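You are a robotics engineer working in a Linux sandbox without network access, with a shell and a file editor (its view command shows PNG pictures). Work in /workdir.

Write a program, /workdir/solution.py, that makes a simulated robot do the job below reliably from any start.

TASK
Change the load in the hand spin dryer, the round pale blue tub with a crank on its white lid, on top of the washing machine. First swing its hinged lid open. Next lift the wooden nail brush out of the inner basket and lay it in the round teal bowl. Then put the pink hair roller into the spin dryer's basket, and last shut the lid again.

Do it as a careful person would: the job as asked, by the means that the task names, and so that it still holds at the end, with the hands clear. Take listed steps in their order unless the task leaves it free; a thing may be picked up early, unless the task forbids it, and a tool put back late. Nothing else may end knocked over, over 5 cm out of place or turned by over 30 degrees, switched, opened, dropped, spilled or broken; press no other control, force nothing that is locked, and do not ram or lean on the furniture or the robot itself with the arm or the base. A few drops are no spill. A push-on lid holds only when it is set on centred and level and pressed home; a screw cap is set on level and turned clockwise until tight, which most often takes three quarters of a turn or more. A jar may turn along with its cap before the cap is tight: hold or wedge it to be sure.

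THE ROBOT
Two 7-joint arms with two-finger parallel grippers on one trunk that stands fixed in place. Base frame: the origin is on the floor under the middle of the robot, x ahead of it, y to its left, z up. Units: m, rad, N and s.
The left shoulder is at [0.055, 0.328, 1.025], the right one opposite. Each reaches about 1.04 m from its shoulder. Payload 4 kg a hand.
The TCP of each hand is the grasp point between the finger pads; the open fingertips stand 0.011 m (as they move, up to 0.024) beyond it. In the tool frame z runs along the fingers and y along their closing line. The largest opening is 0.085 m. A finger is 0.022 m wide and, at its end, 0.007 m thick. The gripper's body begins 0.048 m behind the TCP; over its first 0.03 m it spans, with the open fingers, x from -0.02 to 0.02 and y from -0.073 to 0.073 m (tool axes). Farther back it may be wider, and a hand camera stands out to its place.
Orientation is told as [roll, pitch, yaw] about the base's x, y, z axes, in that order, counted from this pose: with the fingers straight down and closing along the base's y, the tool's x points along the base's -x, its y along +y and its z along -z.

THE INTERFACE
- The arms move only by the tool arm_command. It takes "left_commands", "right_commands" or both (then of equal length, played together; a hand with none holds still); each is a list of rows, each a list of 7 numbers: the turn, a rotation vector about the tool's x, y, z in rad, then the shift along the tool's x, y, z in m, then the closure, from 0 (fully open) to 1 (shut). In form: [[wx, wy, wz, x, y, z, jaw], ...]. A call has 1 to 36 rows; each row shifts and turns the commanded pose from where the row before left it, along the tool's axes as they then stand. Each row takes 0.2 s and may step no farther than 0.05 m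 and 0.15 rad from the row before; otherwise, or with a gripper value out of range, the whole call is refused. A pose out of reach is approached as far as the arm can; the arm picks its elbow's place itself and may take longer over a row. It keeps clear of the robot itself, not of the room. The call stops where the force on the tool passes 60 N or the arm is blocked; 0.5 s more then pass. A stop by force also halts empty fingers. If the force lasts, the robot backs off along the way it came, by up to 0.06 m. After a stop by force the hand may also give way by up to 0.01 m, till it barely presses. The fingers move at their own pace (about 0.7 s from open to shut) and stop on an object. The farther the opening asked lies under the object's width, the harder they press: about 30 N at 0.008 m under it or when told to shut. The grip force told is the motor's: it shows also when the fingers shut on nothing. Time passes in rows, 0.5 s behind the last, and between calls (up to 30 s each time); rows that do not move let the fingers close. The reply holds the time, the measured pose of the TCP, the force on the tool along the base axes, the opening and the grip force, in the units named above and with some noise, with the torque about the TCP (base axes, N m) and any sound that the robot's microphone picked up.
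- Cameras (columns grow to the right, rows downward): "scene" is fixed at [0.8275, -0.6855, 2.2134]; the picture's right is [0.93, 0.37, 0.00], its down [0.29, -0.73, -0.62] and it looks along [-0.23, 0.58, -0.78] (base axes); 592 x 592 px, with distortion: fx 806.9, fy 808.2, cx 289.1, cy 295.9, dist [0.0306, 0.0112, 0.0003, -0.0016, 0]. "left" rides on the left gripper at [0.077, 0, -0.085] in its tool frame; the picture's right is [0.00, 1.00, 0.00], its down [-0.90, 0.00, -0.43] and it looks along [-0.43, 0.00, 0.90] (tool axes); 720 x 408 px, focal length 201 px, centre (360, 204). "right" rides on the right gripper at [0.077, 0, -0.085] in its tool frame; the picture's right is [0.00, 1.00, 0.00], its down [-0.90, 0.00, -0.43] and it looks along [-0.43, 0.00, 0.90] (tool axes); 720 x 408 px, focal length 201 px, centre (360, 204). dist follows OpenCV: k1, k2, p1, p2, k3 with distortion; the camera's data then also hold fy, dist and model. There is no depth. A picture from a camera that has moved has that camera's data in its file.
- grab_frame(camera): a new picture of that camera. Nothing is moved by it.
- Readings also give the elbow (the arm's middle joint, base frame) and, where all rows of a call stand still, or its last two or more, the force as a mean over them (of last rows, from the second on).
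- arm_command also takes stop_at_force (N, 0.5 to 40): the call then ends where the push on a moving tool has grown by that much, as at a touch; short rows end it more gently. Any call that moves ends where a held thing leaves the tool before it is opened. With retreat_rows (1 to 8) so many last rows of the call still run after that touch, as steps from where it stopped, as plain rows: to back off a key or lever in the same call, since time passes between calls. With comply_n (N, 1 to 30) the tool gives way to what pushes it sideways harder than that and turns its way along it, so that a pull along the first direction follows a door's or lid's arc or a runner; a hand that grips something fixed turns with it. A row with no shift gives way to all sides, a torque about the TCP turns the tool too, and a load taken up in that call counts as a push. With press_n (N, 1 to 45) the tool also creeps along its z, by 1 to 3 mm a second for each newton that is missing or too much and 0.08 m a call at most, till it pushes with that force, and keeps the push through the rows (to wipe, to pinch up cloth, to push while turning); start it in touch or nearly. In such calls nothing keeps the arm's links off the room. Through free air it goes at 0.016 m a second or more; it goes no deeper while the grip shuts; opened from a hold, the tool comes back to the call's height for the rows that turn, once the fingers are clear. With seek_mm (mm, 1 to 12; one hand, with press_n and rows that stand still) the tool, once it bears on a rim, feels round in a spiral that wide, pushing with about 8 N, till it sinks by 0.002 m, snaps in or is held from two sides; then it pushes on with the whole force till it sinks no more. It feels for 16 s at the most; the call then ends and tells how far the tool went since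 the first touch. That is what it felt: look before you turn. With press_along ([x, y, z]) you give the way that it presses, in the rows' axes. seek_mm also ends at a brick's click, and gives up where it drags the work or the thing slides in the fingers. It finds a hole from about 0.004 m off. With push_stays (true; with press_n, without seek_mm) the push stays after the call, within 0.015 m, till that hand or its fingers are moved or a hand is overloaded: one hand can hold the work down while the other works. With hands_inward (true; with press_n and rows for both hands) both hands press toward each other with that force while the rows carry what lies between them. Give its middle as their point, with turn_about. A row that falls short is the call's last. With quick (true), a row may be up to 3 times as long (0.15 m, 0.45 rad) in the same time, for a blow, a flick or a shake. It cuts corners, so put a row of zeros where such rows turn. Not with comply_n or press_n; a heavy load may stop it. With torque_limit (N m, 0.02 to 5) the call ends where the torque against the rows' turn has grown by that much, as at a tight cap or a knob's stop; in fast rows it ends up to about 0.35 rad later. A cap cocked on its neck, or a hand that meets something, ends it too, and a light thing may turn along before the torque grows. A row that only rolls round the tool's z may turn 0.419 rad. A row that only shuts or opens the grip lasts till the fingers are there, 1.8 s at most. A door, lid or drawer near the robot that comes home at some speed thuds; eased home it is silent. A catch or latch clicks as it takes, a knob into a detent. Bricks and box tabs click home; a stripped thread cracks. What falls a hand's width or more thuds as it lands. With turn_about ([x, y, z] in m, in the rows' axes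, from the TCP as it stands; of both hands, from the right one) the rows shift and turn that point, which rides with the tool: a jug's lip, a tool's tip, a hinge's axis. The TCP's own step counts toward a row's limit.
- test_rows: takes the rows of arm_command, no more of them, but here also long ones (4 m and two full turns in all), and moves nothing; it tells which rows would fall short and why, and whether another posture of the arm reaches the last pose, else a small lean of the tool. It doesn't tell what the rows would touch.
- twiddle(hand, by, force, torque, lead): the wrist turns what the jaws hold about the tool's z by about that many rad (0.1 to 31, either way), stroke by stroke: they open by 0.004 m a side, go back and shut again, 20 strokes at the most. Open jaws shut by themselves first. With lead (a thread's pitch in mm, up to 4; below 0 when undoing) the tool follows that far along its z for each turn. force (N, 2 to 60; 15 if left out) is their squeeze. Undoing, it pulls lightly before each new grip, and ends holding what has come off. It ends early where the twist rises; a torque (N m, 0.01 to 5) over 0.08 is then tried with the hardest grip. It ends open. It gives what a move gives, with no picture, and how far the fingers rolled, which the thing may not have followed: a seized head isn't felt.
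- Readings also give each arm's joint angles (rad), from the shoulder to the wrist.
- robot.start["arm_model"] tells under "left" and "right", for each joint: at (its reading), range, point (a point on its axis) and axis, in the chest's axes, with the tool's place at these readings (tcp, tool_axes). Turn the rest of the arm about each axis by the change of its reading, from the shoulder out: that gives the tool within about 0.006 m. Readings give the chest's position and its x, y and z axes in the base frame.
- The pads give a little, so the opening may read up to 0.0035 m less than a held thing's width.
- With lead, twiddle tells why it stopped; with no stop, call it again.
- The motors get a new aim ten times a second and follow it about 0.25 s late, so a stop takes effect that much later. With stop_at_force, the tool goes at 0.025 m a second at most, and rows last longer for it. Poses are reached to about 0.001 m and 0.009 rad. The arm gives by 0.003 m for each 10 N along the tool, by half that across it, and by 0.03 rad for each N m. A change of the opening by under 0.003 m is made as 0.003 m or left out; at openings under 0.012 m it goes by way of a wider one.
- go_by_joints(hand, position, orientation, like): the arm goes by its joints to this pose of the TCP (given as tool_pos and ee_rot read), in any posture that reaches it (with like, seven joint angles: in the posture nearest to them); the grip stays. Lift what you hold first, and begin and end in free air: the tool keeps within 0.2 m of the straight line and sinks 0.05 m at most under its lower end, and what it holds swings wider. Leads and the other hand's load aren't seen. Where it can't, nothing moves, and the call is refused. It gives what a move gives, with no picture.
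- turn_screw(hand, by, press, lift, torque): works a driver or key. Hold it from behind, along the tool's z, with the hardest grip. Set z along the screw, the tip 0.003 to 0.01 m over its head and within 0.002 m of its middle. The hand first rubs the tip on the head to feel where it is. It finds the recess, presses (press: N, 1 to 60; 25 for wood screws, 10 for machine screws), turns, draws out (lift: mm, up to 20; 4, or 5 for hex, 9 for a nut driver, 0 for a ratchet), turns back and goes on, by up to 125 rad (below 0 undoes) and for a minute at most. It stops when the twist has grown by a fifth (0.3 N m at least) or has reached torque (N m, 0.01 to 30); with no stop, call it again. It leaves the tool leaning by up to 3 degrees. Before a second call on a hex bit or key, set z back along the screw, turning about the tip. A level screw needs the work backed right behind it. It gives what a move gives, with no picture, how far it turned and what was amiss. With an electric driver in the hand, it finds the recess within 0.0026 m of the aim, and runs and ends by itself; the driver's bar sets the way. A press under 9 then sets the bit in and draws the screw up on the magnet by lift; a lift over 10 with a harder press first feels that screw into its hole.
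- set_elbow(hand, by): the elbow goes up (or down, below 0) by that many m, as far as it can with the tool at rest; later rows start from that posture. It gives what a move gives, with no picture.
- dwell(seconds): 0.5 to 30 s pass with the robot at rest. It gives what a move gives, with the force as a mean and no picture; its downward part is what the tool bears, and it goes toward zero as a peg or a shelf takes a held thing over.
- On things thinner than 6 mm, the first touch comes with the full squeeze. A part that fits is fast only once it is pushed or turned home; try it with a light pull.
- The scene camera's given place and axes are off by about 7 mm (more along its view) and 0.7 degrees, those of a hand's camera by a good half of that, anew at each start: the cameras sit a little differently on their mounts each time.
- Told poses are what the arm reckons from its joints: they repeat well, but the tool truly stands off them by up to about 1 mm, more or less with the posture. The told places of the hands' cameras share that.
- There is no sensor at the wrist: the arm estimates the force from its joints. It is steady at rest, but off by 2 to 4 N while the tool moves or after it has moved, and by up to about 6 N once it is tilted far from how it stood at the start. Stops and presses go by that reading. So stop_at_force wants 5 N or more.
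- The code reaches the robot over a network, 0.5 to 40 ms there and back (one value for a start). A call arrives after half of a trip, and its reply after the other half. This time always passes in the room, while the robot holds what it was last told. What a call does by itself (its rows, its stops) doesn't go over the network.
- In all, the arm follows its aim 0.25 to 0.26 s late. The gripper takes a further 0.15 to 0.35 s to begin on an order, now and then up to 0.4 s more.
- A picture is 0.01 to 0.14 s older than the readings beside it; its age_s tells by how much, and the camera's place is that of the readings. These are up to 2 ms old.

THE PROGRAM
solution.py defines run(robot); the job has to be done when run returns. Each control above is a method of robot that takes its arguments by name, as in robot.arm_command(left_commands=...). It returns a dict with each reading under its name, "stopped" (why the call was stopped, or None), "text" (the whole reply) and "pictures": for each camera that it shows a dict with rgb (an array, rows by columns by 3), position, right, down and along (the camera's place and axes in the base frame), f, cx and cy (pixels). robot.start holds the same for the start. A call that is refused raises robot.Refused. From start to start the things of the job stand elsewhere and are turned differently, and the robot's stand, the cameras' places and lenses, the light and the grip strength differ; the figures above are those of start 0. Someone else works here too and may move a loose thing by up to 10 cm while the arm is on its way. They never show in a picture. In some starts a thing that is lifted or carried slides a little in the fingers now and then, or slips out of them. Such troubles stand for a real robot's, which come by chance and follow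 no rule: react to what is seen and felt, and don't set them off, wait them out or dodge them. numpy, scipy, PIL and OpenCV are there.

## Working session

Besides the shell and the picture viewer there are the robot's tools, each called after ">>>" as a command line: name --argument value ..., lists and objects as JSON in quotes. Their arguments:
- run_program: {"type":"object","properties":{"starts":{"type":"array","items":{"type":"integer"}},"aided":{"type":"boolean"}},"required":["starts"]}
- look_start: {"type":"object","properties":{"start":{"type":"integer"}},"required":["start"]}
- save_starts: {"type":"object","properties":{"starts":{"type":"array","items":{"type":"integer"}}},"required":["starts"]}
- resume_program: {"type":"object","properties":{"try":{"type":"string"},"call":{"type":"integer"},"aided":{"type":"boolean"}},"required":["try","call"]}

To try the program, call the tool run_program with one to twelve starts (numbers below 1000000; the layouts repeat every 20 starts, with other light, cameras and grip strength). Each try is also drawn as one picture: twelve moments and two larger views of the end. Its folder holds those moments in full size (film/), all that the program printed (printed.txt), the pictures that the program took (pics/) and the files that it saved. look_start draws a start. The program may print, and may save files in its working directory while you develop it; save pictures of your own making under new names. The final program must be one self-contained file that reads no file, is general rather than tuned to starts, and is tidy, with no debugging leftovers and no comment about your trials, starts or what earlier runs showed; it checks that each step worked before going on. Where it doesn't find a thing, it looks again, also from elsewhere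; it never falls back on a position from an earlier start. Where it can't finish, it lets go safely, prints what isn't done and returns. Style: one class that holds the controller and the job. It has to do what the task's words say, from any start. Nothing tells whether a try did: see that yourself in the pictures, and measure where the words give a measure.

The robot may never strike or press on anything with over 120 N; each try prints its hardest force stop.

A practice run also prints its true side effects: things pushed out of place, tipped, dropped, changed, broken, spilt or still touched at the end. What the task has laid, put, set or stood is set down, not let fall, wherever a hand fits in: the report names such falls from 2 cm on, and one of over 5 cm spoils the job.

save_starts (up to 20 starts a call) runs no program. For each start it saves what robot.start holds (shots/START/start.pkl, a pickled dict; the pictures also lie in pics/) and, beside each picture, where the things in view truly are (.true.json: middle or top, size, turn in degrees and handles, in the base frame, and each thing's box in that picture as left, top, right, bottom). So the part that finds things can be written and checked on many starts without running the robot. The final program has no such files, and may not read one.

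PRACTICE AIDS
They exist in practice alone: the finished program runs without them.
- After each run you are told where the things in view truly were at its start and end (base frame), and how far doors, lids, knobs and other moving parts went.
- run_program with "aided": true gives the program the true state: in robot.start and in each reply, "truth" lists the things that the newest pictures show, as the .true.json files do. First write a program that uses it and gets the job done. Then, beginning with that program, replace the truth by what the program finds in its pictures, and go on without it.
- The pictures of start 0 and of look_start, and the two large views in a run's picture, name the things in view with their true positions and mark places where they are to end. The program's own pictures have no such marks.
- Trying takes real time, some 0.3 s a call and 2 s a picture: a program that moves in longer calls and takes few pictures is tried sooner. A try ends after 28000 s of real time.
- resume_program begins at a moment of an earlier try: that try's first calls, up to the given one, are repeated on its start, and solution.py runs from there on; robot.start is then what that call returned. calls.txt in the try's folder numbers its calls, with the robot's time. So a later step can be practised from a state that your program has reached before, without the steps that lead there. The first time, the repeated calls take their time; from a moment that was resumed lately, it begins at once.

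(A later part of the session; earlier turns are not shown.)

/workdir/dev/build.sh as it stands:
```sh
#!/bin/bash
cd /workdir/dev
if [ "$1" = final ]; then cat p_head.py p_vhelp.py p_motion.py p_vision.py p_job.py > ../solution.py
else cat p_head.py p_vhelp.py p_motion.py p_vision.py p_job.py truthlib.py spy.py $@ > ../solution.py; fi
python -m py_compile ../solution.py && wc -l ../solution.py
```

```bash
cd /workdir && cat dev/p_job.py
```

```text
    # ---------------------------------------------------------------- the lid

    def at_lid(self, angle, on_lid, on_tool, lean, aside=0.0):
        """Pose that puts a point of the tool on a point of the lid, opened by an angle."""
        hinge, lid = lid_frame(np.array([*self.dryer[:4], angle]))
        axes = attitude(self.dryer[3] + aside, lean)
        return hinge + lid @ on_lid - axes @ on_tool, axes

    def under_tab(self, angle, aside):
        """Pose with the shut fingertips bearing the tab from below."""
        lean = np.interp(angle, [0, 80 * DEG], [75 * DEG, UPWARD])
        aside *= np.interp(angle, [20 * DEG, 70 * DEG], [1, 0])
        return self.at_lid(angle, [TAB_END - 0.012, 0, TAB_BOTTOM],
                           [HALF_FINGER, 0, tip_depth(0)], lean, aside)

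    def round_tab(self, angle, lean):
        """Pose with the ends of the pads on the tab's two sides."""
        return self.at_lid(angle, [TAB_END - 0.007, 0, (TAB_BOTTOM + TAB_TOP) / 2],
                           [0, 0, tip_depth(TAB_WIDTH) - 0.009], lean)

    @staticmethod
    def drawn_back(pose, by):
        place, axes = pose
        return place - by * axes[:, 2], axes

    @staticmethod
    def arc(start, end):
        return np.linspace(start, end, int(abs(end - start) / (2.5 * DEG)) + 2)

    def open_lid(self):
        """Push the lid up by its tab. The tub stands loose, so a rigid grip would drag it."""
        self.find_dryer()
        goal = next((angle for angle in np.arange(91, 76, -1) * DEG
                     if self.reachable(*self.round_tab(angle + 4 * DEG, UPWARD))), 76 * DEG)
        if self.dryer[4] > goal - 5 * DEG:
            self.loads[BRUSH] = self.dryer[:3] + (BASKET_FLOOR + 0.02) * UP, np.eye(3)
            return True
        start = (self.dryer[4] if self.dryer[4] > SHUT else 0) - 3 * DEG
        inward = np.sign(self.shoulder[1] - self.dryer[1] + 0.05 * np.sign(self.shoulder[1]))
        for aside in np.arange(0, 46, 9) * DEG * inward:
            place, axes = self.under_tab(start, aside)
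            before = place - 0.04 * turn(UP, self.dryer[3] + aside) @ AHEAD
            if self.reachable(before, axes):
                break
        self.set_jaws(0)
        self.travel(before, axes)
        if self.dryer_moved():
            raise RuntimeError("the spin dryer has moved")
        if not self.move([(place, axes)], 0.004, stop_at_force=TOUCH):
            self.move([(before, axes)])
            raise RuntimeError("the fingers did not get under the tab")
        if self.move([self.under_tab(a, aside) for a in self.arc(start, max(start, goal - 15 * DEG))]):
            self.move([self.under_tab(a, aside) for a in self.arc(goal - 15 * DEG, goal)], stop_at_force=BUMP)
        self.move([self.drawn_back(self.pose, 0.14)])
        self.dryer[4] = goal
        return False

    def stroke_lid(self, goal, lean):
        """Pinch the tab, swing the lid down to an angle and let go; tells whether it was held."""
        self.set_jaws(TAB_WIDTH - 0.005)
        held = abs(self.width - TAB_WIDTH) < 0.004
        if held:
            # Bearing down a little keeps the loose tub from being lifted and drawn along.
            offset = self.pose[0] - self.round_tab(self.dryer[4], lean)[0] - 0.0015 * UP

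            def poses(angles):
                return [(place + offset, axes) for place, axes in (self.round_tab(a, lean) for a in angles)]

            held = self.move(poses(self.arc(self.dryer[4], max(goal, min(self.dryer[4], 6 * DEG)))))
            if held and goal == 0:
                self.move(poses([-2 * DEG]), 0.0013, stop_at_force=TOUCH)
            self.dryer[4] = goal
        self.set_jaws(TAB_WIDTH + 0.022)
        return held

    def shut_lid(self):
        """Bring the lid down by its tab, taking a new hold now and then to ease the strain."""
        self.find_dryer()
        angle = self.dryer[4]
        if angle < SHUT:
            return True
        # The lid stays put only while it is well open, so its last stretch is a single stroke.
        if angle > 60 * DEG:
            lean, run_up, goals = UPWARD, 0.14, np.linspace(angle, 48 * DEG, 3)[1:]
        else:
            lean, run_up, goals = 35 * DEG, 0.06, [0]
            while lean < 70 * DEG and not self.reachable(*self.round_tab(angle + 4 * DEG, lean)):
                lean += 5 * DEG
        grip = self.round_tab(angle, lean)
        self.set_jaws(TAB_WIDTH + 0.022)
        self.travel(*self.drawn_back(grip, run_up))
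        if self.dryer_moved():
            raise RuntimeError("the spin dryer has moved")
        self.move([self.drawn_back(grip, 0.05)])
        for goal in goals:
            if not (self.move([self.round_tab(self.dryer[4], lean)], 0.005, stop_at_force=TOUCH)
                    and self.stroke_lid(goal, lean)):
                break
        self.move([self.drawn_back(self.pose, 0.07)])
        return False

    # -------------------------------------------------------------- the loads

    def plan_set_down(self, held):
        """Best pose for setting a held load down in its vessel, and its cost."""
        kind, place_in_hand, axes_in_hand = held
        vessel = self.bowl if kind == BRUSH else self.dryer[:3]
        outward = bearing(vessel - self.shoulder)
        aside, lean, offset = combinations(np.arange(-75, 76, 15) * DEG, np.arange(-16, 65, 4) * DEG,
                                           (0,) if kind == BRUSH else (0, 0.015, 0.03, 0.045))
        axes = attitude(outward + aside, lean)
        own = axes @ axes_in_hand
        tilt = wrap(np.arcsin(own[:, 2, 0].clip(-1, 1)), np.pi if kind == BRUSH else np.pi / 2)
        middles = vessel + offset[:, None] * (turn(UP, outward) @ AHEAD)
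        middles[:, 2] = self.floor_under(vessel) + half_height(kind, own)
        places = middles - axes @ place_in_hand
        gaps = self.descent_clearance(places, axes, abs(axes_in_hand[1]) @ SIZE[kind] + 0.012, kind)
        wish = 0.1 * abs(aside) + 8 * tilt ** 2 + 3 * offset
        cost = wish + self.strain(places, axes) + self.tightness(gaps)
        best = np.argmin(cost)
        return (places[best], axes[best]), cost[best]

    @staticmethod
    def tightness(gaps):
        return (np.maximum(0.014 - gaps, 0) / 0.008) ** 2

    def grasp_choices(self, kind, span):
        """Tool poses that take a load from above across its width or length, with a cost for each."""
        middle, own = self.loads[kind]
        outward = bearing(middle - self.shoulder)
        if abs(own[2, 0]) > 0.8:
            aside, lean = combinations(np.arange(-90, 91, 15) * DEG, np.arange(0, 61, 4) * DEG)
            axes = attitude(outward + aside, lean)
            spot = middle + (SIZE[kind][0] / 2 - 0.03) * own[:, 0] * np.sign(own[2, 0])
            return spot - 0.008 * axes[..., 2], axes, 0.15 * abs(aside) + 0.5 * abs(lean - 28 * DEG)
        endwise = span == SIZE[kind][0]
        heading = outward + wrap(bearing(own[:, 0]) + endwise * np.pi / 2 - outward, np.pi)
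        lean, offset, cant, skew = combinations(
            np.arange(-16, 61, 4) * DEG, [0] if endwise else np.linspace(-0.36, 0.36, 9) * SIZE[kind][0],
            np.array([0, -10, 10, -20, 20]) * DEG, np.array([0] if endwise else [0, -20, 20]) * DEG)
        axes = turn(turn(UP, heading) @ AHEAD, cant) @ attitude(heading + skew, lean)
        spots = middle + (kind == BRUSH) * 0.006 * UP + np.outer(offset, own[:, 0])
        places = spots - (tip_depth(span) - 0.011) * axes[..., 2]
        fingertip = [HALF_FINGER, span / 2 + 0.015, tip_depth(span)]
        lift = np.maximum(self.floor_under(middle) + 0.004 + abs(axes[:, 2]) @ fingertip - places[:, 2], 0)
        cost = 0.5 * abs(lean - 15 * DEG) + 25 * abs(offset) + 4 * abs(cant) + 5 * abs(skew) + 150 * lift
        return places + np.outer(lift, UP), axes, cost + 2 * endwise

    def in_hand(self, kind, place, axes):
        """A load and its pose in the tool frame, once the pads have centred and squared it."""
        middle, own = self.loads[kind]
        x, y, z = own[:, 0] @ axes
        squared = turn(UP, np.pi / 2) if abs(y) > 0.75 else turn(ACROSS, -np.arctan2(z, x))
        return kind, (middle - place) @ axes * [1, 0, 1], squared

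    def plan_grasp(self, kind):
        """The grasp that suits both a load's place and its vessel, its jaw opening and its least gap."""
        lying_roller = kind == ROLLER and abs(self.loads[kind][1][2, 0]) < 0.3
        plans = [(np.inf, None, None, -SQUEEZE)]
        for span, (spare, penalty) in itertools.product(SIZE[kind][0 if lying_roller else 1:2],
                                                        ((0.026, 0), (0.014, 0.4))):
            places, axes, wish = self.grasp_choices(kind, span)
            opening = min(span + spare, FULL_OPENING)
            gaps = self.descent_clearance(places, axes, opening, kind)
            cost = wish + penalty + self.strain(places, axes) + self.tightness(gaps)
            for i in np.argsort(cost)[:12]:
                if gaps[i] > -SQUEEZE:
                    _, later = self.plan_set_down(self.in_hand(kind, places[i], axes[i]))
                    plans.append((cost[i] + 0.5 * later, (places[i], axes[i]), opening, gaps[i]))
        return min(plans, key=lambda plan: plan[0])[1:]

    def slide(self, kind, by):
        """Put the shut fingertips on top of a load and slide it along its floor."""
        middle, own = self.loads[kind]
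        aside, lean, roll, along, across = combinations(
            np.arange(-30, 31, 15) * DEG, np.arange(0, 45, 4) * DEG, np.arange(-90, 91, 45) * DEG,
            np.linspace(-0.4, 0.4, 5) * SIZE[kind][0], (-0.009, 0, 0.009))
        axes = attitude(bearing(middle - self.shoulder) + aside, lean) @ turn(UP, roll)
        offsets = np.column_stack([along, across]) @ turn(UP, -bearing(own[:, 0]))[:2]
        lowest = np.clip(-10 * axes[:, 2], -1, 1) * [HALF_FINGER, 0.007, tip_depth(0)]
        places = middle + half_height(kind, own) * UP + offsets - np.einsum("nij,nj->ni", axes, lowest)
        gaps = self.descent_clearance(places, axes, 0, kind) - ~self.reachable(places + by / 2, axes)
        best = np.argmin(self.tightness(gaps) + self.strain(places, axes) + 50 * length(offsets) + abs(roll))
        if gaps[best] < -SQUEEZE:
            raise RuntimeError(f"the hand cannot get at the {kind}")
        place, axes = places[best], axes[best]
        self.set_jaws(0)
        self.descend((place, axes), (0.06, 0.015), kind, lambda: False)
        if not self.move([(place - 0.01 * UP, axes)], 0.0015, stop_at_force=TOUCH):
            self.shift(by, step=0.003, press_n=TOUCH, press_along=(-UP @ axes).tolist())
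        self.rise()

    def way_into_the_open(self, kind):
        """The short level shift of a load that leaves the most room for the hand above it."""
        middle = self.loads[kind][0]
        over = middle + 0.08 * UP - 0.02 * turn(UP, bearing(middle - self.shoulder)) @ AHEAD
        shifts = 0.03 * ring(16)
        return shifts[np.argmax(self.free_space(over + shifts, kind))]

    def rise(self):
        """Go up till the fingers and their load are over the rim around them."""
        place = self.pose[0]
        outward = (place - self.dryer[:3]) * [1, 1, 0]
        beside_tub = length(outward) - TUB_RADIUS
        climb = self.worktop + (TUB_HEIGHT if beside_tub < 0 else BOWL_HEIGHT) + 0.065 - place[2]
        if climb > 0:
            # The tub widens upward, so a hand right beside it draws away as well.
            self.shift(climb * UP + 0.15 * outward * (0 < beside_tub < 0.03), step=0.012)

    def descend(self, pose, heights, name, moved):
        """Come down on a pose in stages, and look at each whether the thing aimed at has moved."""
        place, axes = pose
        # A place that two measurements in a row agree on outweighs these half-hidden glimpses.
        confirmed = self.last_aim is not None and length(place - self.last_aim) < MOVED / 2
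        self.last_aim = None
        self.travel(place + heights[0] * UP, axes)
        for height in heights:
            if height < heights[0]:
                self.move([(place + height * UP, axes)], 0.005, stop_at_force=TOUCH)
            if length(self.pose[0] - place - height * UP) > 0.012:
                raise RuntimeError(f"the hand was stopped on its way down to the {name}")
            if not confirmed and moved():
                self.last_aim = place
                raise RuntimeError(f"the {name} has moved")

    def pick_up(self, kind):
        grasp, opening, gap = self.plan_grasp(kind)
        # Where there is little room round the brush, sliding it out and squeezing in take turns.
        self.slid = grasp is None or (kind == BRUSH and gap < -0.003 and not self.slid)
        if self.slid:
            self.slide(kind, self.way_into_the_open(kind))
            raise RuntimeError(f"the {kind} had to be slid into the open")
        self.set_jaws(opening)
        self.descend(grasp, (0.07, 0.04, 0), kind, lambda: self.load_moved(kind))
        self.set_jaws(0.018)
        if not self.holds():
            raise RuntimeError(f"the fingers missed the {kind}")
        self.picked_at = self.pose
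        self.held = self.in_hand(kind, *self.pose)
        del self.loads[kind]
        self.rise()

    def set_down(self, kind):
        """Lower the held load into its vessel; tells whether it was felt to land."""
        pose, _ = self.plan_set_down(self.held)
        if kind == BRUSH:
            self.descend(pose, (0.10, 0.065, 0.025), "bowl", self.bowl_moved)
        else:
            self.descend(pose, (0.16, 0.10, 0.025), "spin dryer", self.dryer_moved)
        return self.lower_to_touch(pose)

    def lower_to_touch(self, pose):
        touched = not self.move([(pose[0] - 0.012 * UP, pose[1])], 0.0015, stop_at_force=TOUCH)
        self.let_go()
        return touched

    def let_go(self):
        if self.held is not None:
            place = self.pose[0]
            self.loads[self.held[0]] = np.array([*place[:2], self.floor_under(place) + 0.025]), np.eye(3)
            self.held = None
        self.set_jaws(self.width + 0.014)
        self.rise()

    def arrived(self, kind):
        """Whether a load lies in its vessel, as both were last seen."""
        middle = self.loads[kind][0]
        vessel, radius, rim = ((self.bowl, BOWL_RADIUS - 0.025, BOWL_HEIGHT) if kind == BRUSH else
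                               (self.dryer, BASKET_RADIUS - 0.008, BASKET_HEIGHT - 0.04))
        return length(middle[:2] - vessel[:2]) < radius and middle[2] < self.worktop + rim

    def transfer(self, kind):
        """Bring a load to its vessel from wherever it is, be that the hand."""
        if kind == BRUSH:
            self.find_bowl()
        elif self.held is not None:
            self.find_dryer()
        if self.held is None:
            self.find_load(kind)
            # A load that has only fallen into its vessel is taken up once more and laid down.
            if self.arrived(kind) and not self.slipped:
                return True
            self.slipped = False
            self.pick_up(kind)
        landed = self.set_down(kind)
        # Glare can hide a pale load; it then counts if it was felt to land inside its vessel.
        return self.arrived(kind) if self.measure_load(kind, self.loads.pop(kind)[0]) else landed

    # ---------------------------------------------------------------- the job

    def choose_hand(self):
        """Work with the arm that has the shorter way to the dryer and the bowl."""
        views = [self.develop(picture, name) for name, picture in self.robot.start["pictures"].items()]
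        self.dryer, self.bowl = [next(iter(spot(*views)), None) for spot in (self.spot_dryer, self.spot_bowl)]
        places = np.array([thing[:3] for thing in (self.dryer, self.bowl) if thing is not None])
        if len(places):
            ways = {hand: length(places - shoulder) for hand, shoulder in self.shoulders.items()}
            self.hand = min(ways, key=lambda hand: ways[hand].max() + 0.1 * ways[hand].sum())

    def withdraw(self):
        """Put back whatever is still in the hand and take the hand clear."""
        if self.held is not None and self.holds():
            self.descend(self.picked_at, (0.16, 0.025), "load's old place", lambda: False)
            self.lower_to_touch(self.picked_at)
        self.travel(*self.resting_pose())
        return True

    def persist(self, step):
        """Repeat a step till it sees its goal reached, starting over after any mishap."""
        for _ in range(12):
            try:
                if step():
                    return
            except RuntimeError as trouble:
                print(f"Trying again: {trouble}.")
                self.recover()
        raise RuntimeError("too many attempts have failed")

    def recover(self):
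        """Get the hand up and free, keeping hold of a load that it still has."""
        if self.held is not None and self.holds():
            self.rise()
        elif self.dryer is not None:
            self.let_go()

    def run(self):
        steps = [("open the lid", self.open_lid),
                 ("lay the nail brush in the bowl", lambda: self.transfer(BRUSH)),
                 ("put the hair roller into the basket", lambda: self.transfer(ROLLER)),
                 ("shut the lid", self.shut_lid)]
        try:
            self.choose_hand()
            self.take_posture(0.9)
            self.calibrate_camera()
            while steps:
                self.persist(steps[0][1])
                print(f"Done: {steps.pop(0)[0]}.")
        except (RuntimeError, LookupError, self.robot.Refused) as trouble:
            print(f"Giving up: {trouble}. Not done: {', '.join(name for name, _ in steps)}.")
        try:
            self.persist(self.withdraw)
        except (RuntimeError, self.robot.Refused) as trouble:
            print(f"The hand is not back at rest: {trouble}.")


def run(robot):
    SpinDryerJob(robot).run()
```

```bash
cd /workdir && cat dev/p_vision.py
```

```text
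    # ----------------------------------------------------------------- seeing

    def develop(self, picture, camera):
        """A picture with its colour cast taken out and the hand's own parts marked as not clear."""
        image = np.float32(picture["rgb"]) / 255
        greys = cv2.blur(image, (3, 3))[::3, ::3].reshape(-1, 3)
        greys = greys[(greys.max(1) < 0.97) & (greys.min(1) > 0.6 * greys.max(1))]
        greys = greys[greys.sum(1) >= np.percentile(greys.sum(1), 60)]
        white = np.median(greys / greys.mean(1, keepdims=True), 0)
        # Stretched highlights bring out white edges against a white ground.
        stretched = image + 0.5 * image ** 8
        image = np.minimum(image / white, 1 / white.max())
        view = {
            "eye": np.array(picture["position"]),
            "axes": np.array([picture["right"], picture["down"], picture["along"]]),
            "lens": np.array([[picture["f"], 0, picture["cx"] - 0.5],
                              [0, picture.get("fy", picture["f"]), picture["cy"] - 0.5], [0, 0, 1]]),
            "dist": np.array(picture.get("dist", np.zeros(5)), float),
            "blurred": {blur: cv2.GaussianBlur(image, (0, 0), blur) for blur in (FINE, COARSE)},
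            "stretched": {blur: cv2.GaussianBlur(stretched, (0, 0), blur) for blur in (FINE, COARSE)},
            "clear": np.ones(image.shape[:2], np.float32),
        }
        view["hsv"] = cv2.cvtColor(view["blurred"][FINE], cv2.COLOR_RGB2HSV)
        view["burnt"] = view["hsv"][..., 2] > 0.96 / white.max()
        if camera == "scene":
            view["eye"] += self.scene_error
        else:
            place, axes = view["tool"] = self.pose_of(camera)
            swing = turn(axes @ self.mount_error[3:], 1.0)
            view["eye"] = place + swing @ (view["eye"] - place) + axes @ self.mount_error[:3]
            view["axes"] = view["axes"] @ swing.T
            balls = np.vstack([hand_balls(self.reading[camera + "_grip_width"]), self.held_balls()])
            for ball in balls[(balls[:, 2] > -0.095) & (balls[:, 0] < 0.06)]:
                rim = place + axes @ ball[:3] + (ball[3] + 0.005) * ring(12) @ view["axes"]
                cv2.fillConvexPoly(view["clear"], np.int32(project(view, rim)), 0)
        return view

    def snap(self, camera=None):
        camera = camera or self.hand
        reply = self.robot.grab_frame(camera=camera)
        self.reading = {**self.reading, **reply}
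        return self.develop(reply["pictures"][camera], camera)

    def calibrate_camera(self):
        """Measure how the hand camera sits: its place by the pads, its turn by swinging about it."""
        def by_pads(error):
            for blur, spread in ((COARSE, 0.004), (FINE, 0.001)):
                error, score = maximise(lambda errors: pad_likeness(views, errors, blur),
                                        error, [spread] * 3 + [0] * 3, 8)
            return error, score

        place, axes = self.resting_pose()
        self.travel(place + 0.16 * AHEAD, axes)
        views = [self.snap()]
        error, _ = by_pads(np.zeros(6))
        place, axes = self.pose
        lens = CAMERA_AT + error[:3]
        for swing in ([0, -0.2, 0.45], [0, -0.2, -0.45]):
            turned = turn(np.array(swing), 1.0) @ axes
            self.move([(place + (axes - turned) @ lens, turned)])
            views.append(self.snap())
        points = worktop_grid(self.worktop, 0.014)
        points = points[np.all([sample(view["clear"], project(view, points[None]))[0] for view in views], 0)]
        error, _ = maximise(lambda errors: view_agreement(views, points, errors),
                            by_pads(error)[0], [0] * 3 + [0.5 * DEG] * 3, 7)
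        error, score = by_pads(error)
        if score > 0.4:
            self.mount_error = error

    def search(self, name, hint, spot, measure):
        """Measure a thing near a hint, or else wherever it is spotted from ever new places."""
        def guesses():
            if hint is not None:
                yield hint
            yield from spot(self.snap("scene"))
            self.travel(*self.resting_pose())
            for camera in (self.hand, "scene"):
                yield from spot(self.snap(camera))
            for x, y in itertools.product((0.58, 0.72), (0.35, 0.1, -0.15)):
                target = np.array([x, y * np.sign(self.shoulder[1]), self.worktop])
                yield from spot(self.look_down_on(target, 0.38))

        if not any(map(measure, itertools.chain(guesses(), guesses()))):
            raise LookupError(f"the {name} is nowhere to be seen")

    def spot_dryer(self, *views):
        """Rough states at which the dryer shows: one or none."""
        feet = worktop_grid(self.worktop, 0.012)
        scores = sum(tub_likeness(view, feet) for view in views)
        turned = (0, 0) if self.dryer is None else self.dryer[3:]
        return [np.array([*feet[np.argmax(scores)], *turned])] if scores.max() > 0.25 else []

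    def measure_dryer(self, guess):
        """Fit the dryer to two close pictures, and to new ones if those were badly aimed."""
        self.dryer = guess
        for _ in range(3):
            hinge, lid = lid_frame(self.dryer)
            mouth = self.dryer[:3] + TUB_HEIGHT * UP
            if self.held is not None:
                aims = (mouth, 0.24, 0), (mouth, 0.24, 20 * DEG)
            elif self.dryer[4] < 20 * DEG:
                aims = (mouth, 0.27, 15 * DEG), (hinge + TAB_ROOT * lid[:, 0], 0.2, 50 * DEG)
            else:
                aims = (hinge + 0.15 * lid[:, 0], 0.3, 70 * DEG), (mouth, 0.25, 35 * DEG)
            views = [self.look_at(*aim, self.dryer[3]) for aim in aims]
            state, score = max((fit_dryer(views, start) for start in [self.dryer, *self.spot_dryer(*views)]),
                               key=lambda fit: fit[1])
            if score < 0.39:
                return False
            change, self.dryer = state - self.dryer, state
            if length(change[:3]) < 0.04 and length(change[3:]) < 20 * DEG:
                break
        return True

    def find_dryer(self):
        self.search("spin dryer", self.dryer, self.spot_dryer, self.measure_dryer)

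    def dryer_moved(self):
        view = self.snap()
        shift = drift(lambda states: dryer_likeness([view], states, COARSE), self.dryer, 0.004)
        self.dryer = self.dryer + shift
        return length(shift) > MOVED

    def spot_bowl(self, *views):
        """Rough foot points at which the bowl shows: one or none."""
        feet = worktop_grid(self.worktop, 0.01)
        scores = sum(bowl_likeness(view, feet, 0.012) for view in views)
        return [feet[np.argmax(scores)]] if scores.max() > 0.45 else []

    def measure_bowl(self, guess):
        """Fit the bowl's rim from above, and line the scene camera up on it."""
        self.bowl = guess
        view = self.look_down_on(guess + BOWL_HEIGHT * UP, 0.24)
        for rough in self.spot_bowl(view):
            self.bowl, _ = fit_bowl(view, rough)
            in_scene, score = fit_bowl(self.snap("scene"), self.bowl)
            if score > 0.3:
                self.scene_error += self.bowl - in_scene
            return True
        return False

    def find_bowl(self):
        self.search("bowl", self.bowl, self.spot_bowl, self.measure_bowl)

    def bowl_moved(self):
        views = self.snap(), self.snap("scene")
        shift = drift(lambda feet: sum(bowl_likeness(view, feet, 0.004) for view in views), self.bowl, 0.003)
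        self.bowl = self.bowl + shift
        return length(shift) > MOVED

    def load_patches(self, view, kind, near):
        """Patches of a load's colour and size about the dryer, as (place, pixels), nearest first."""
        found = []
        for patch in colour_patches(view, kind):
            place = on_level(view, patch.mean(0), self.worktop + BASKET_FLOOR + 0.025)
            if length(place[:2] - self.dryer[:2]) > BASKET_RADIUS:
                place = on_level(view, patch.mean(0), self.worktop + 0.025)
            ray, (ahead, aside) = place - view["eye"], place[:2] - self.dryer[:2]
            area = len(patch) * (ray @ view["axes"][2]) ** 3 / length(ray) / view["lens"][0, 0] ** 2
            on_worktop = place[0] > SEARCH_X[0] and -0.4 < ahead < 0.11 and abs(aside) < 0.65
            if (on_worktop and 0.15 < area / np.prod(SIZE[kind][:2]) < 1.8
                    and all(length(place - other) > 0.08 for other, _ in found)):
                found.append((place, patch))
        return sorted(found, key=lambda pair: length(pair[0] - near))

    def measure_load(self, kind, guess):
        """Fit a load to pictures from two sides; tells whether one lies near the guess."""
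        views, sightings = [], []
        while len(views) < (4 if sightings else 2):
            views.append(self.look_down_on(guess, 0.21, views))
            seen = self.load_patches(views[-1], kind, guess)
            if not seen or length(seen[0][0] - guess) > 0.15:
                continue
            guess, patch = seen[0]
            for other in sightings:
                pair = other, (views[-1], patch)
                (middle, axes), misfit = fit_load(kind, pair, guess, self.floor_under(guess))
                if misfit < 0.8 * len(views) and middle[2] < self.floor_under(middle) + 0.09:
                    self.loads[kind] = self.at_rest(kind, middle, axes)
                    self.note_clutter([view for view, _ in pair])
                    return True
            sightings.append((views[-1], patch))
        return False

    def at_rest(self, kind, middle, axes):
        """A fitted pose, set level on the floor under it where it nearly is so."""
        upward = axes[:, np.argmax(abs(axes[2]))]
        about = np.cross(upward * np.sign(upward[2]), UP)
        level = turn(about, 1.0) @ axes
        height = self.floor_under(middle) + half_height(kind, level)
        if length(about) < 0.35 and abs(middle[2] - height) < (0.01 if kind == BRUSH else 0.016):
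            return np.array([*middle[:2], height]), level
        return middle, axes

    def note_clutter(self, views):
        """Mark where other coloured things stand on the worktop, by all the views that show the place."""
        points = worktop_grid(self.worktop + CLUTTER_HEIGHT - 0.003, 0.005)
        points = points[(length((points - self.dryer[:3])[:, :2]) > TUB_RADIUS + 0.02)
                        & (length((points - self.bowl)[:, :2]) > BOWL_RADIUS + 0.012)]
        shown, taken = [[sample(mask(view), project(view, points[None]))[0] > 0.5 for view in views]
                        for mask in (lambda view: view["clear"], clutter_mask)]
        points = points[np.any(shown, 0) & np.all(taken, 0, where=shown)]
        self.clutter = cKDTree(points[:, :2]) if len(points) else None

    def find_load(self, kind):
        hint = self.loads.pop(kind, [None])[0]
        near = self.dryer[:3] if hint is None else hint
        self.search(kind, hint, lambda view: [place for place, _ in self.load_patches(view, kind, near)[:2]],
                    lambda guess: self.measure_load(kind, guess))

    def load_moved(self, kind):
        view, (middle, axes) = self.snap(), self.loads[kind]
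        shift = drift(lambda middles: load_likeness(view, kind, axes, middles), middle, 0.0025)
        self.loads[kind] = middle + shift, axes
        return length(shift) > MOVED or load_likeness(view, kind, axes, (middle + shift)[None])[0] < 0.1
```

```bash
cd /workdir && mkdir -p dev/bak4 && cp dev/p_*.py dev/bak4/ && dev/build.sh final && grep -n -i "truth\|open(\|spy\|debug\|savez\|imwrite" solution.py; python -m pyflakes solution.py 2>/dev/null; sed -n 300,450p solution.py
```

```text
1284 ../solution.py
1130:    def way_into_the_open(self, kind):
1168:            self.slide(kind, self.way_into_the_open(kind))
        pixels = project(view, points)
        along = project(view, points + 0.001 * directions) - pixels
        along *= blur / (length(along)[..., None] + 1e-9)
        across, lengthwise = [length(sample(image, pixels + step) - sample(image, pixels - step))
                              for step in (along[..., ::-1] * [1, -1], along)]
        edge = np.maximum(across - lengthwise, 0)
        edge = np.where(sample(view["clear"], pixels) > 0.99, edge / (edge + 0.06), 0.25)
        total = total + np.average(edge, 1, weights)
    return total / len(views)


def project_off_mount(view, points, errors):
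    """Pixels of points for each error (shift, turn about the TCP) in how a hand camera sits."""
    place, axes = view["tool"]
    local = ((points - place) @ axes - errors[:, None, :3]) @ turn(errors[:, 3:], 1.0)
    return project(view, place + local @ axes.T)


def pad_likeness(views, errors, blur):
    """For each mounting error: how well the dark pads of the open fingers fill their outlines."""
    half, tip = FULL_OPENING / 2, tip_depth(FULL_OPENING) - 0.0015
    corners = np.array([(HALF_FINGER, half + 0.002, -0.02), (HALF_FINGER, half + 0.002, tip),
                        (HALF_FINGER, half + 0.0005, tip), (-HALF_FINGER, half + 0.0005, tip),
                        (-HALF_FINGER, half + 0.0005, -0.02)])
    outline = np.vstack([np.linspace(a, b, int(length(a - b) / 0.002) + 3)[1:-1]
                         for a, b in zip(corners, corners[1:])])
    steps = []
    for view, side in itertools.product(views, (-1, 1)):
        place, axes = view["tool"]
        pixels = project_off_mount(view, place + outline * [1, side, 1] @ axes.T, errors)
        along = np.gradient(pixels, axis=1)
        outward = side * blur * along[..., ::-1] * [-1, 1] / length(along)[..., None]
        outer, inner = [sample(view["blurred"][blur], pixels + step).mean(-1) + 0.05
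                        for step in (outward, -outward)]
        steps.append(np.tanh(3 * np.log(outer / inner)))
    return np.mean(steps, (0, 2))


def view_agreement(views, points, errors):
    """For each mounting error: how alike the fine detail at some points is from view to view."""
    details = [sample((view["blurred"][FINE] - view["blurred"][COARSE])[..., 1],
                      project_off_mount(view, points, errors)) for view in views]
    details = np.tanh(40 * np.array(details))
    return length(np.mean(details / length(details)[..., None], 0))


def maximise(score, start, spread, rounds=10):
    """Cross-entropy search for the best-scoring state about a start; gives state and score."""
    random = np.random.default_rng(0)
    best, spread = np.array(start, float), np.array(spread, float)
    for _ in range(rounds):
        trials = np.vstack([best, best + spread * random.standard_normal((120, len(best)))])
        scores = score(trials)
        order = np.argsort(-scores)
        best, spread = trials[order[0]], 0.4 * spread + 0.6 * trials[order[:12]].std(0)
    return best, scores.max()


def drift(likeness, state, pitch):
    """The level shift of a state that a picture speaks for; zero unless it fits clearly better."""
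    steps = pitch * np.arange(-int(0.11 / pitch), int(0.11 / pitch) + 1)
    shifts = combinations(steps, steps, *[[0]] * (len(state) - 2)).T
    scores = likeness(state + shifts) - np.minimum(8 * length(shifts), 0.06)
    return shifts[np.argmax(scores)] * (scores.max() > 0.2)


def fit_dryer(views, guess):
    """State of the dryer near a guess that best fits the pictures, and how well it does."""
    def likeness(blur):
        return lambda states: dryer_likeness(views, states, blur)

    state, _ = maximise(likeness(COARSE), guess, [0.008, 0.008, 0.005, 0, 0], 5)
    for yaws, angles in ((np.arange(-30, 31, 2) * DEG, np.arange(0, 101, 3) * DEG - state[4]),
                         (np.arange(-4, 5) * DEG, np.arange(-8, 9) * DEG)):
        trials = state + combinations([0], [0], [0], yaws, angles).T
        state = trials[np.argmax(likeness(COARSE)(trials) + likeness(FINE)(trials))]
    return maximise(likeness(FINE), state, [0.002, 0.002, 0.003, 0.015, 0.015], 14)


def fit_bowl(view, guess):
    """Foot point of the bowl near a guess that best fits a picture, and how well it does."""
    return maximise(lambda feet: np.mean([bowl_likeness(view, feet, band) for band in (0.002, 0.008)], 0),
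                    guess, [0.015, 0.015, 0], 7)


def fit_load(kind, sightings, guess, floor):
    """Pose of a load whose outline matches its patch in every view, and the misfit in pixels."""
    directions = ring(16)[:, :2]
    ends = [(view, patch[np.argmax(patch @ directions.T, 0)]) for view, patch in sightings]
    seen = np.concatenate([np.sum(pixels * directions, 1) for _, pixels in ends])
    # Where a patch ends at glare, a finger or the picture's edge, the load may go on unseen.
    trust = np.concatenate([sample(view["clear"] * ~view["burnt"], [pixels + 3 * directions])[0]
                            for view, pixels in ends]).clip(0.2, 1)
    rests = [np.eye(3), turn(AHEAD if kind == BRUSH else -ACROSS, np.pi / 2)]

    def axes_of(state, rest):
        return turn(np.array([*state[4:], 0]), 1.0) @ turn(UP, state[3]) @ rest

    def misfit(state, rest):
        axes = axes_of(state, rest)
        points = state[:3] + lit_corners(kind, axes)
        beyond = np.concatenate([(project(view, points) @ directions.T).max(0) for view, _ in ends]) - seen
        beyond -= (1 - trust) * np.maximum(beyond - 1, 0)
        sunk = max(floor + half_height(kind, axes) - 0.004 - state[2], 0)
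        return np.concatenate([beyond, 10 * state[4:], [3000 * sunk]])

    fits = [(least_squares(misfit, [*guess, yaw, 0, 0], args=(rest,), loss="soft_l1", max_nfev=25,
                           x_scale=[0.01] * 3 + [0.3] * 3), rest)
            for rest in rests for yaw in np.arange(3) * np.pi / 3]
    fit, rest = min(fits, key=lambda pair: pair[0].cost)
    return (fit.x[:3], axes_of(fit.x, rest)), np.mean(abs(fit.fun))


class SpinDryerJob:
    """Controller and job. A pose is (position, axes); a step that fails raises RuntimeError."""

    def __init__(self, robot):
        self.robot = robot
        self.reading = robot.start
        self.shoulders = {hand: np.add(robot.start["chest position"], model["point"][1])
                          for hand, model in robot.start["arm_model"].items()}
        self.hand = "left"
        self.opening = FULL_OPENING
        self.mount_error = np.zeros(6)
        self.scene_error = np.zeros(3)
        self.dryer = None
        self.bowl = None
        self.clutter = None
        self.loads = {}
        self.held = None
        self.picked_at = None
        self.last_aim = None
        self.slipped = False
        self.slid = False

    # ---------------------------------------------------------------- the arm

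    def pose_of(self, hand):
        axes = Rotation.from_euler("xyz", self.reading[hand + "_ee_rot"]).as_matrix()
        return np.array(self.reading[hand + "_tool_pos"]), axes @ FINGERS_DOWN

    @property
    def pose(self):
        return self.pose_of(self.hand)

    @property
    def width(self):
        return self.reading[self.hand + "_grip_width"]

    @property
    def joints(self):
```

>>> run_program --starts '[503,506]'

```text
start 503: the program ran to its end; ended at 325 s after 169 calls; force stops 0; side effects: none; picture: runs/031_start503/film.png
truly, at the start (base frame, m): hand spin dryer lid middle [0.778, 0.192, 1.019], turned to -0.0 degrees (shut 0.0, open 100.0); mixing bowl middle [0.587, -0.088, 0.871], turned 0.0 degrees; hair roller middle [0.627, 0.178, 0.873], turned 20.0 degrees; spin dryer crank middle [0.744, 0.192, 1.043], turned to 0.0 degrees (shut 0.0, open 360.0); tumble dryer water tank middle [0.581, -0.392, 0.759], slid to 0.0 (shut 0.0, open 0.2); face cloth middle [0.682, -0.44, 0.847], its own corners [[0.627, -0.551, 0.844], [0.631, -0.551, 0.851], [0.632, -0.331, 0.85], [0.628, -0.331, 0.844]], 53% lying open; washing machine soap drawer middle [0.608, 0.235, 0.761], slid to 0.0 (shut 0.0, open 0.2)
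truly, at the end (base frame, m): hand spin dryer lid middle [0.775, 0.191, 1.019], turned to -0.0 degrees (shut 0.0, open 100.0); nail brush middle [0.587, -0.087, 0.86], turned -40.0 degrees; mixing bowl middle [0.586, -0.088, 0.871], turned 0.0 degrees; spin dryer crank middle [0.741, 0.191, 1.043], turned to -0.0 degrees (shut 0.0, open 360.0); tumble dryer water tank middle [0.581, -0.392, 0.759], slid to 0.0 (shut 0.0, open 0.2); face cloth middle [0.682, -0.44, 0.847], its own corners [[0.627, -0.551, 0.844], [0.631, -0.551, 0.851], [0.632, -0.331, 0.85], [0.628, -0.331, 0.844]], 53% lying open; hand spin dryer middle [0.776, 0.191, 0.926], turned -90.0 degrees
truly, parts that move: hand spin dryer lid turns from 0 (shut) to 100 (open) degrees: -0 at the start, -0 to 93.9 on the way, -0 at the end; spin dryer crank turns from 0 (shut) to 360 (open) degrees: 0 at the start, 0 to 0 on the way, -0 at the end; tumble dryer water tank slides from 0 (shut) to 200 (open) mm: 0 at the start, 0 to 0 on the way, 0 at the end; washing machine soap drawer slides from 0 (shut) to 200 (open) mm: 0 at the start, 0 to 0 on the way, 0 at the end; washing machine program dial turns from 0 (shut) to 315 (open) degrees: -0 at the start, -0 to -0 on the way, -0 at the end; spin dryer basket turns from 0 (shut) to 360 (open) degrees: -0 at the start, -0.4 to 0.1 on the way, 0.1 at the end; spin dryer basket turns from 0 (shut) to 360 (open) degrees: -0 at the start, -0.4 to -0 on the way, -0 at the end; washing machine power button slides from 0 (shut) to 2 (open) mm: -0 at the start, -0 to -0 on the way, -0 at the end
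Done: open the lid.
Trying again: the nail brush slipped out of the fingers.
Done: lay the nail brush in the bowl.
Trying again: the hair roller slipped out of the fingers.
Done: put the hair roller into the basket.
Done: shut the lid.

start 506: the program ran to its end; ended at 285 s after 149 calls; force stops 0; side effects: none; picture: runs/031_start506/film.png
truly, at the start (base frame, m): hand spin dryer lid middle [0.791, 0.167, 1.03], turned to -0.0 degrees (shut 0.0, open 100.0); mixing bowl middle [0.619, -0.127, 0.883], turned 4.0 degrees; hair roller middle [0.578, 0.138, 0.884], turned 154.0 degrees; spin dryer crank middle [0.756, 0.164, 1.055], turned to 0.0 degrees (shut 0.0, open 360.0); washing machine soap drawer middle [0.609, 0.31, 0.772], slid to 0.0 (shut 0.0, open 0.2); tumble dryer program dial middle [0.558, -0.506, 0.779], turned to -0.0 degrees (shut 0.0, open 315.0); washing machine program dial middle [0.531, 0.123, 0.779], turned to -0.0 degrees (shut 0.0, open 315.0); tumble dryer water tank middle [0.627, -0.317, 0.771], slid to 0.0 (shut 0.0, open 0.2)
truly, at the end (base frame, m): hand spin dryer lid middle [0.79, 0.166, 1.03], turned to -0.0 degrees (shut 0.0, open 100.0); nail brush middle [0.617, -0.124, 0.872], turned -40.0 degrees; mixing bowl middle [0.619, -0.127, 0.883], turned 4.0 degrees; spin dryer crank middle [0.755, 0.162, 1.055], turned to -0.0 degrees (shut 0.0, open 360.0); tumble dryer program dial middle [0.558, -0.506, 0.779], turned to -0.0 degrees (shut 0.0, open 315.0); tumble dryer water tank middle [0.627, -0.317, 0.771], slid to 0.0 (shut 0.0, open 0.2); hand spin dryer middle [0.79, 0.166, 0.937], turned -85.0 degrees
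truly, parts that move: hand spin dryer lid turns from 0 (shut) to 100 (open) degrees: -0 at the start, -0 to 94.3 on the way, -0 at the end; spin dryer crank turns from 0 (shut) to 360 (open) degrees: 0 at the start, 0 to 0 on the way, -0 at the end; washing machine soap drawer slides from 0 (shut) to 200 (open) mm: 0 at the start, 0 to 0 on the way, 0 at the end; tumble dryer program dial turns from 0 (shut) to 315 (open) degrees: -0 at the start, -0 to -0 on the way, -0 at the end; washing machine program dial turns from 0 (shut) to 315 (open) degrees: -0 at the start, -0 to -0 on the way, -0 at the end; tumble dryer water tank slides from 0 (shut) to 200 (open) mm: 0 at the start, 0 to 0 on the way, 0 at the end; spin dryer basket turns from 0 (shut) to 360 (open) degrees: -0 at the start, -0 to -0 on the way, -0 at the end; spin dryer basket turns from 0 (shut) to 360 (open) degrees: -0 at the start, -0.1 to 0.4 on the way, 0.4 at the end
Done: open the lid.
Trying again: the nail brush has moved.
Done: lay the nail brush in the bowl.
Done: put the hair roller into the basket.
Done: shut the lid.
```

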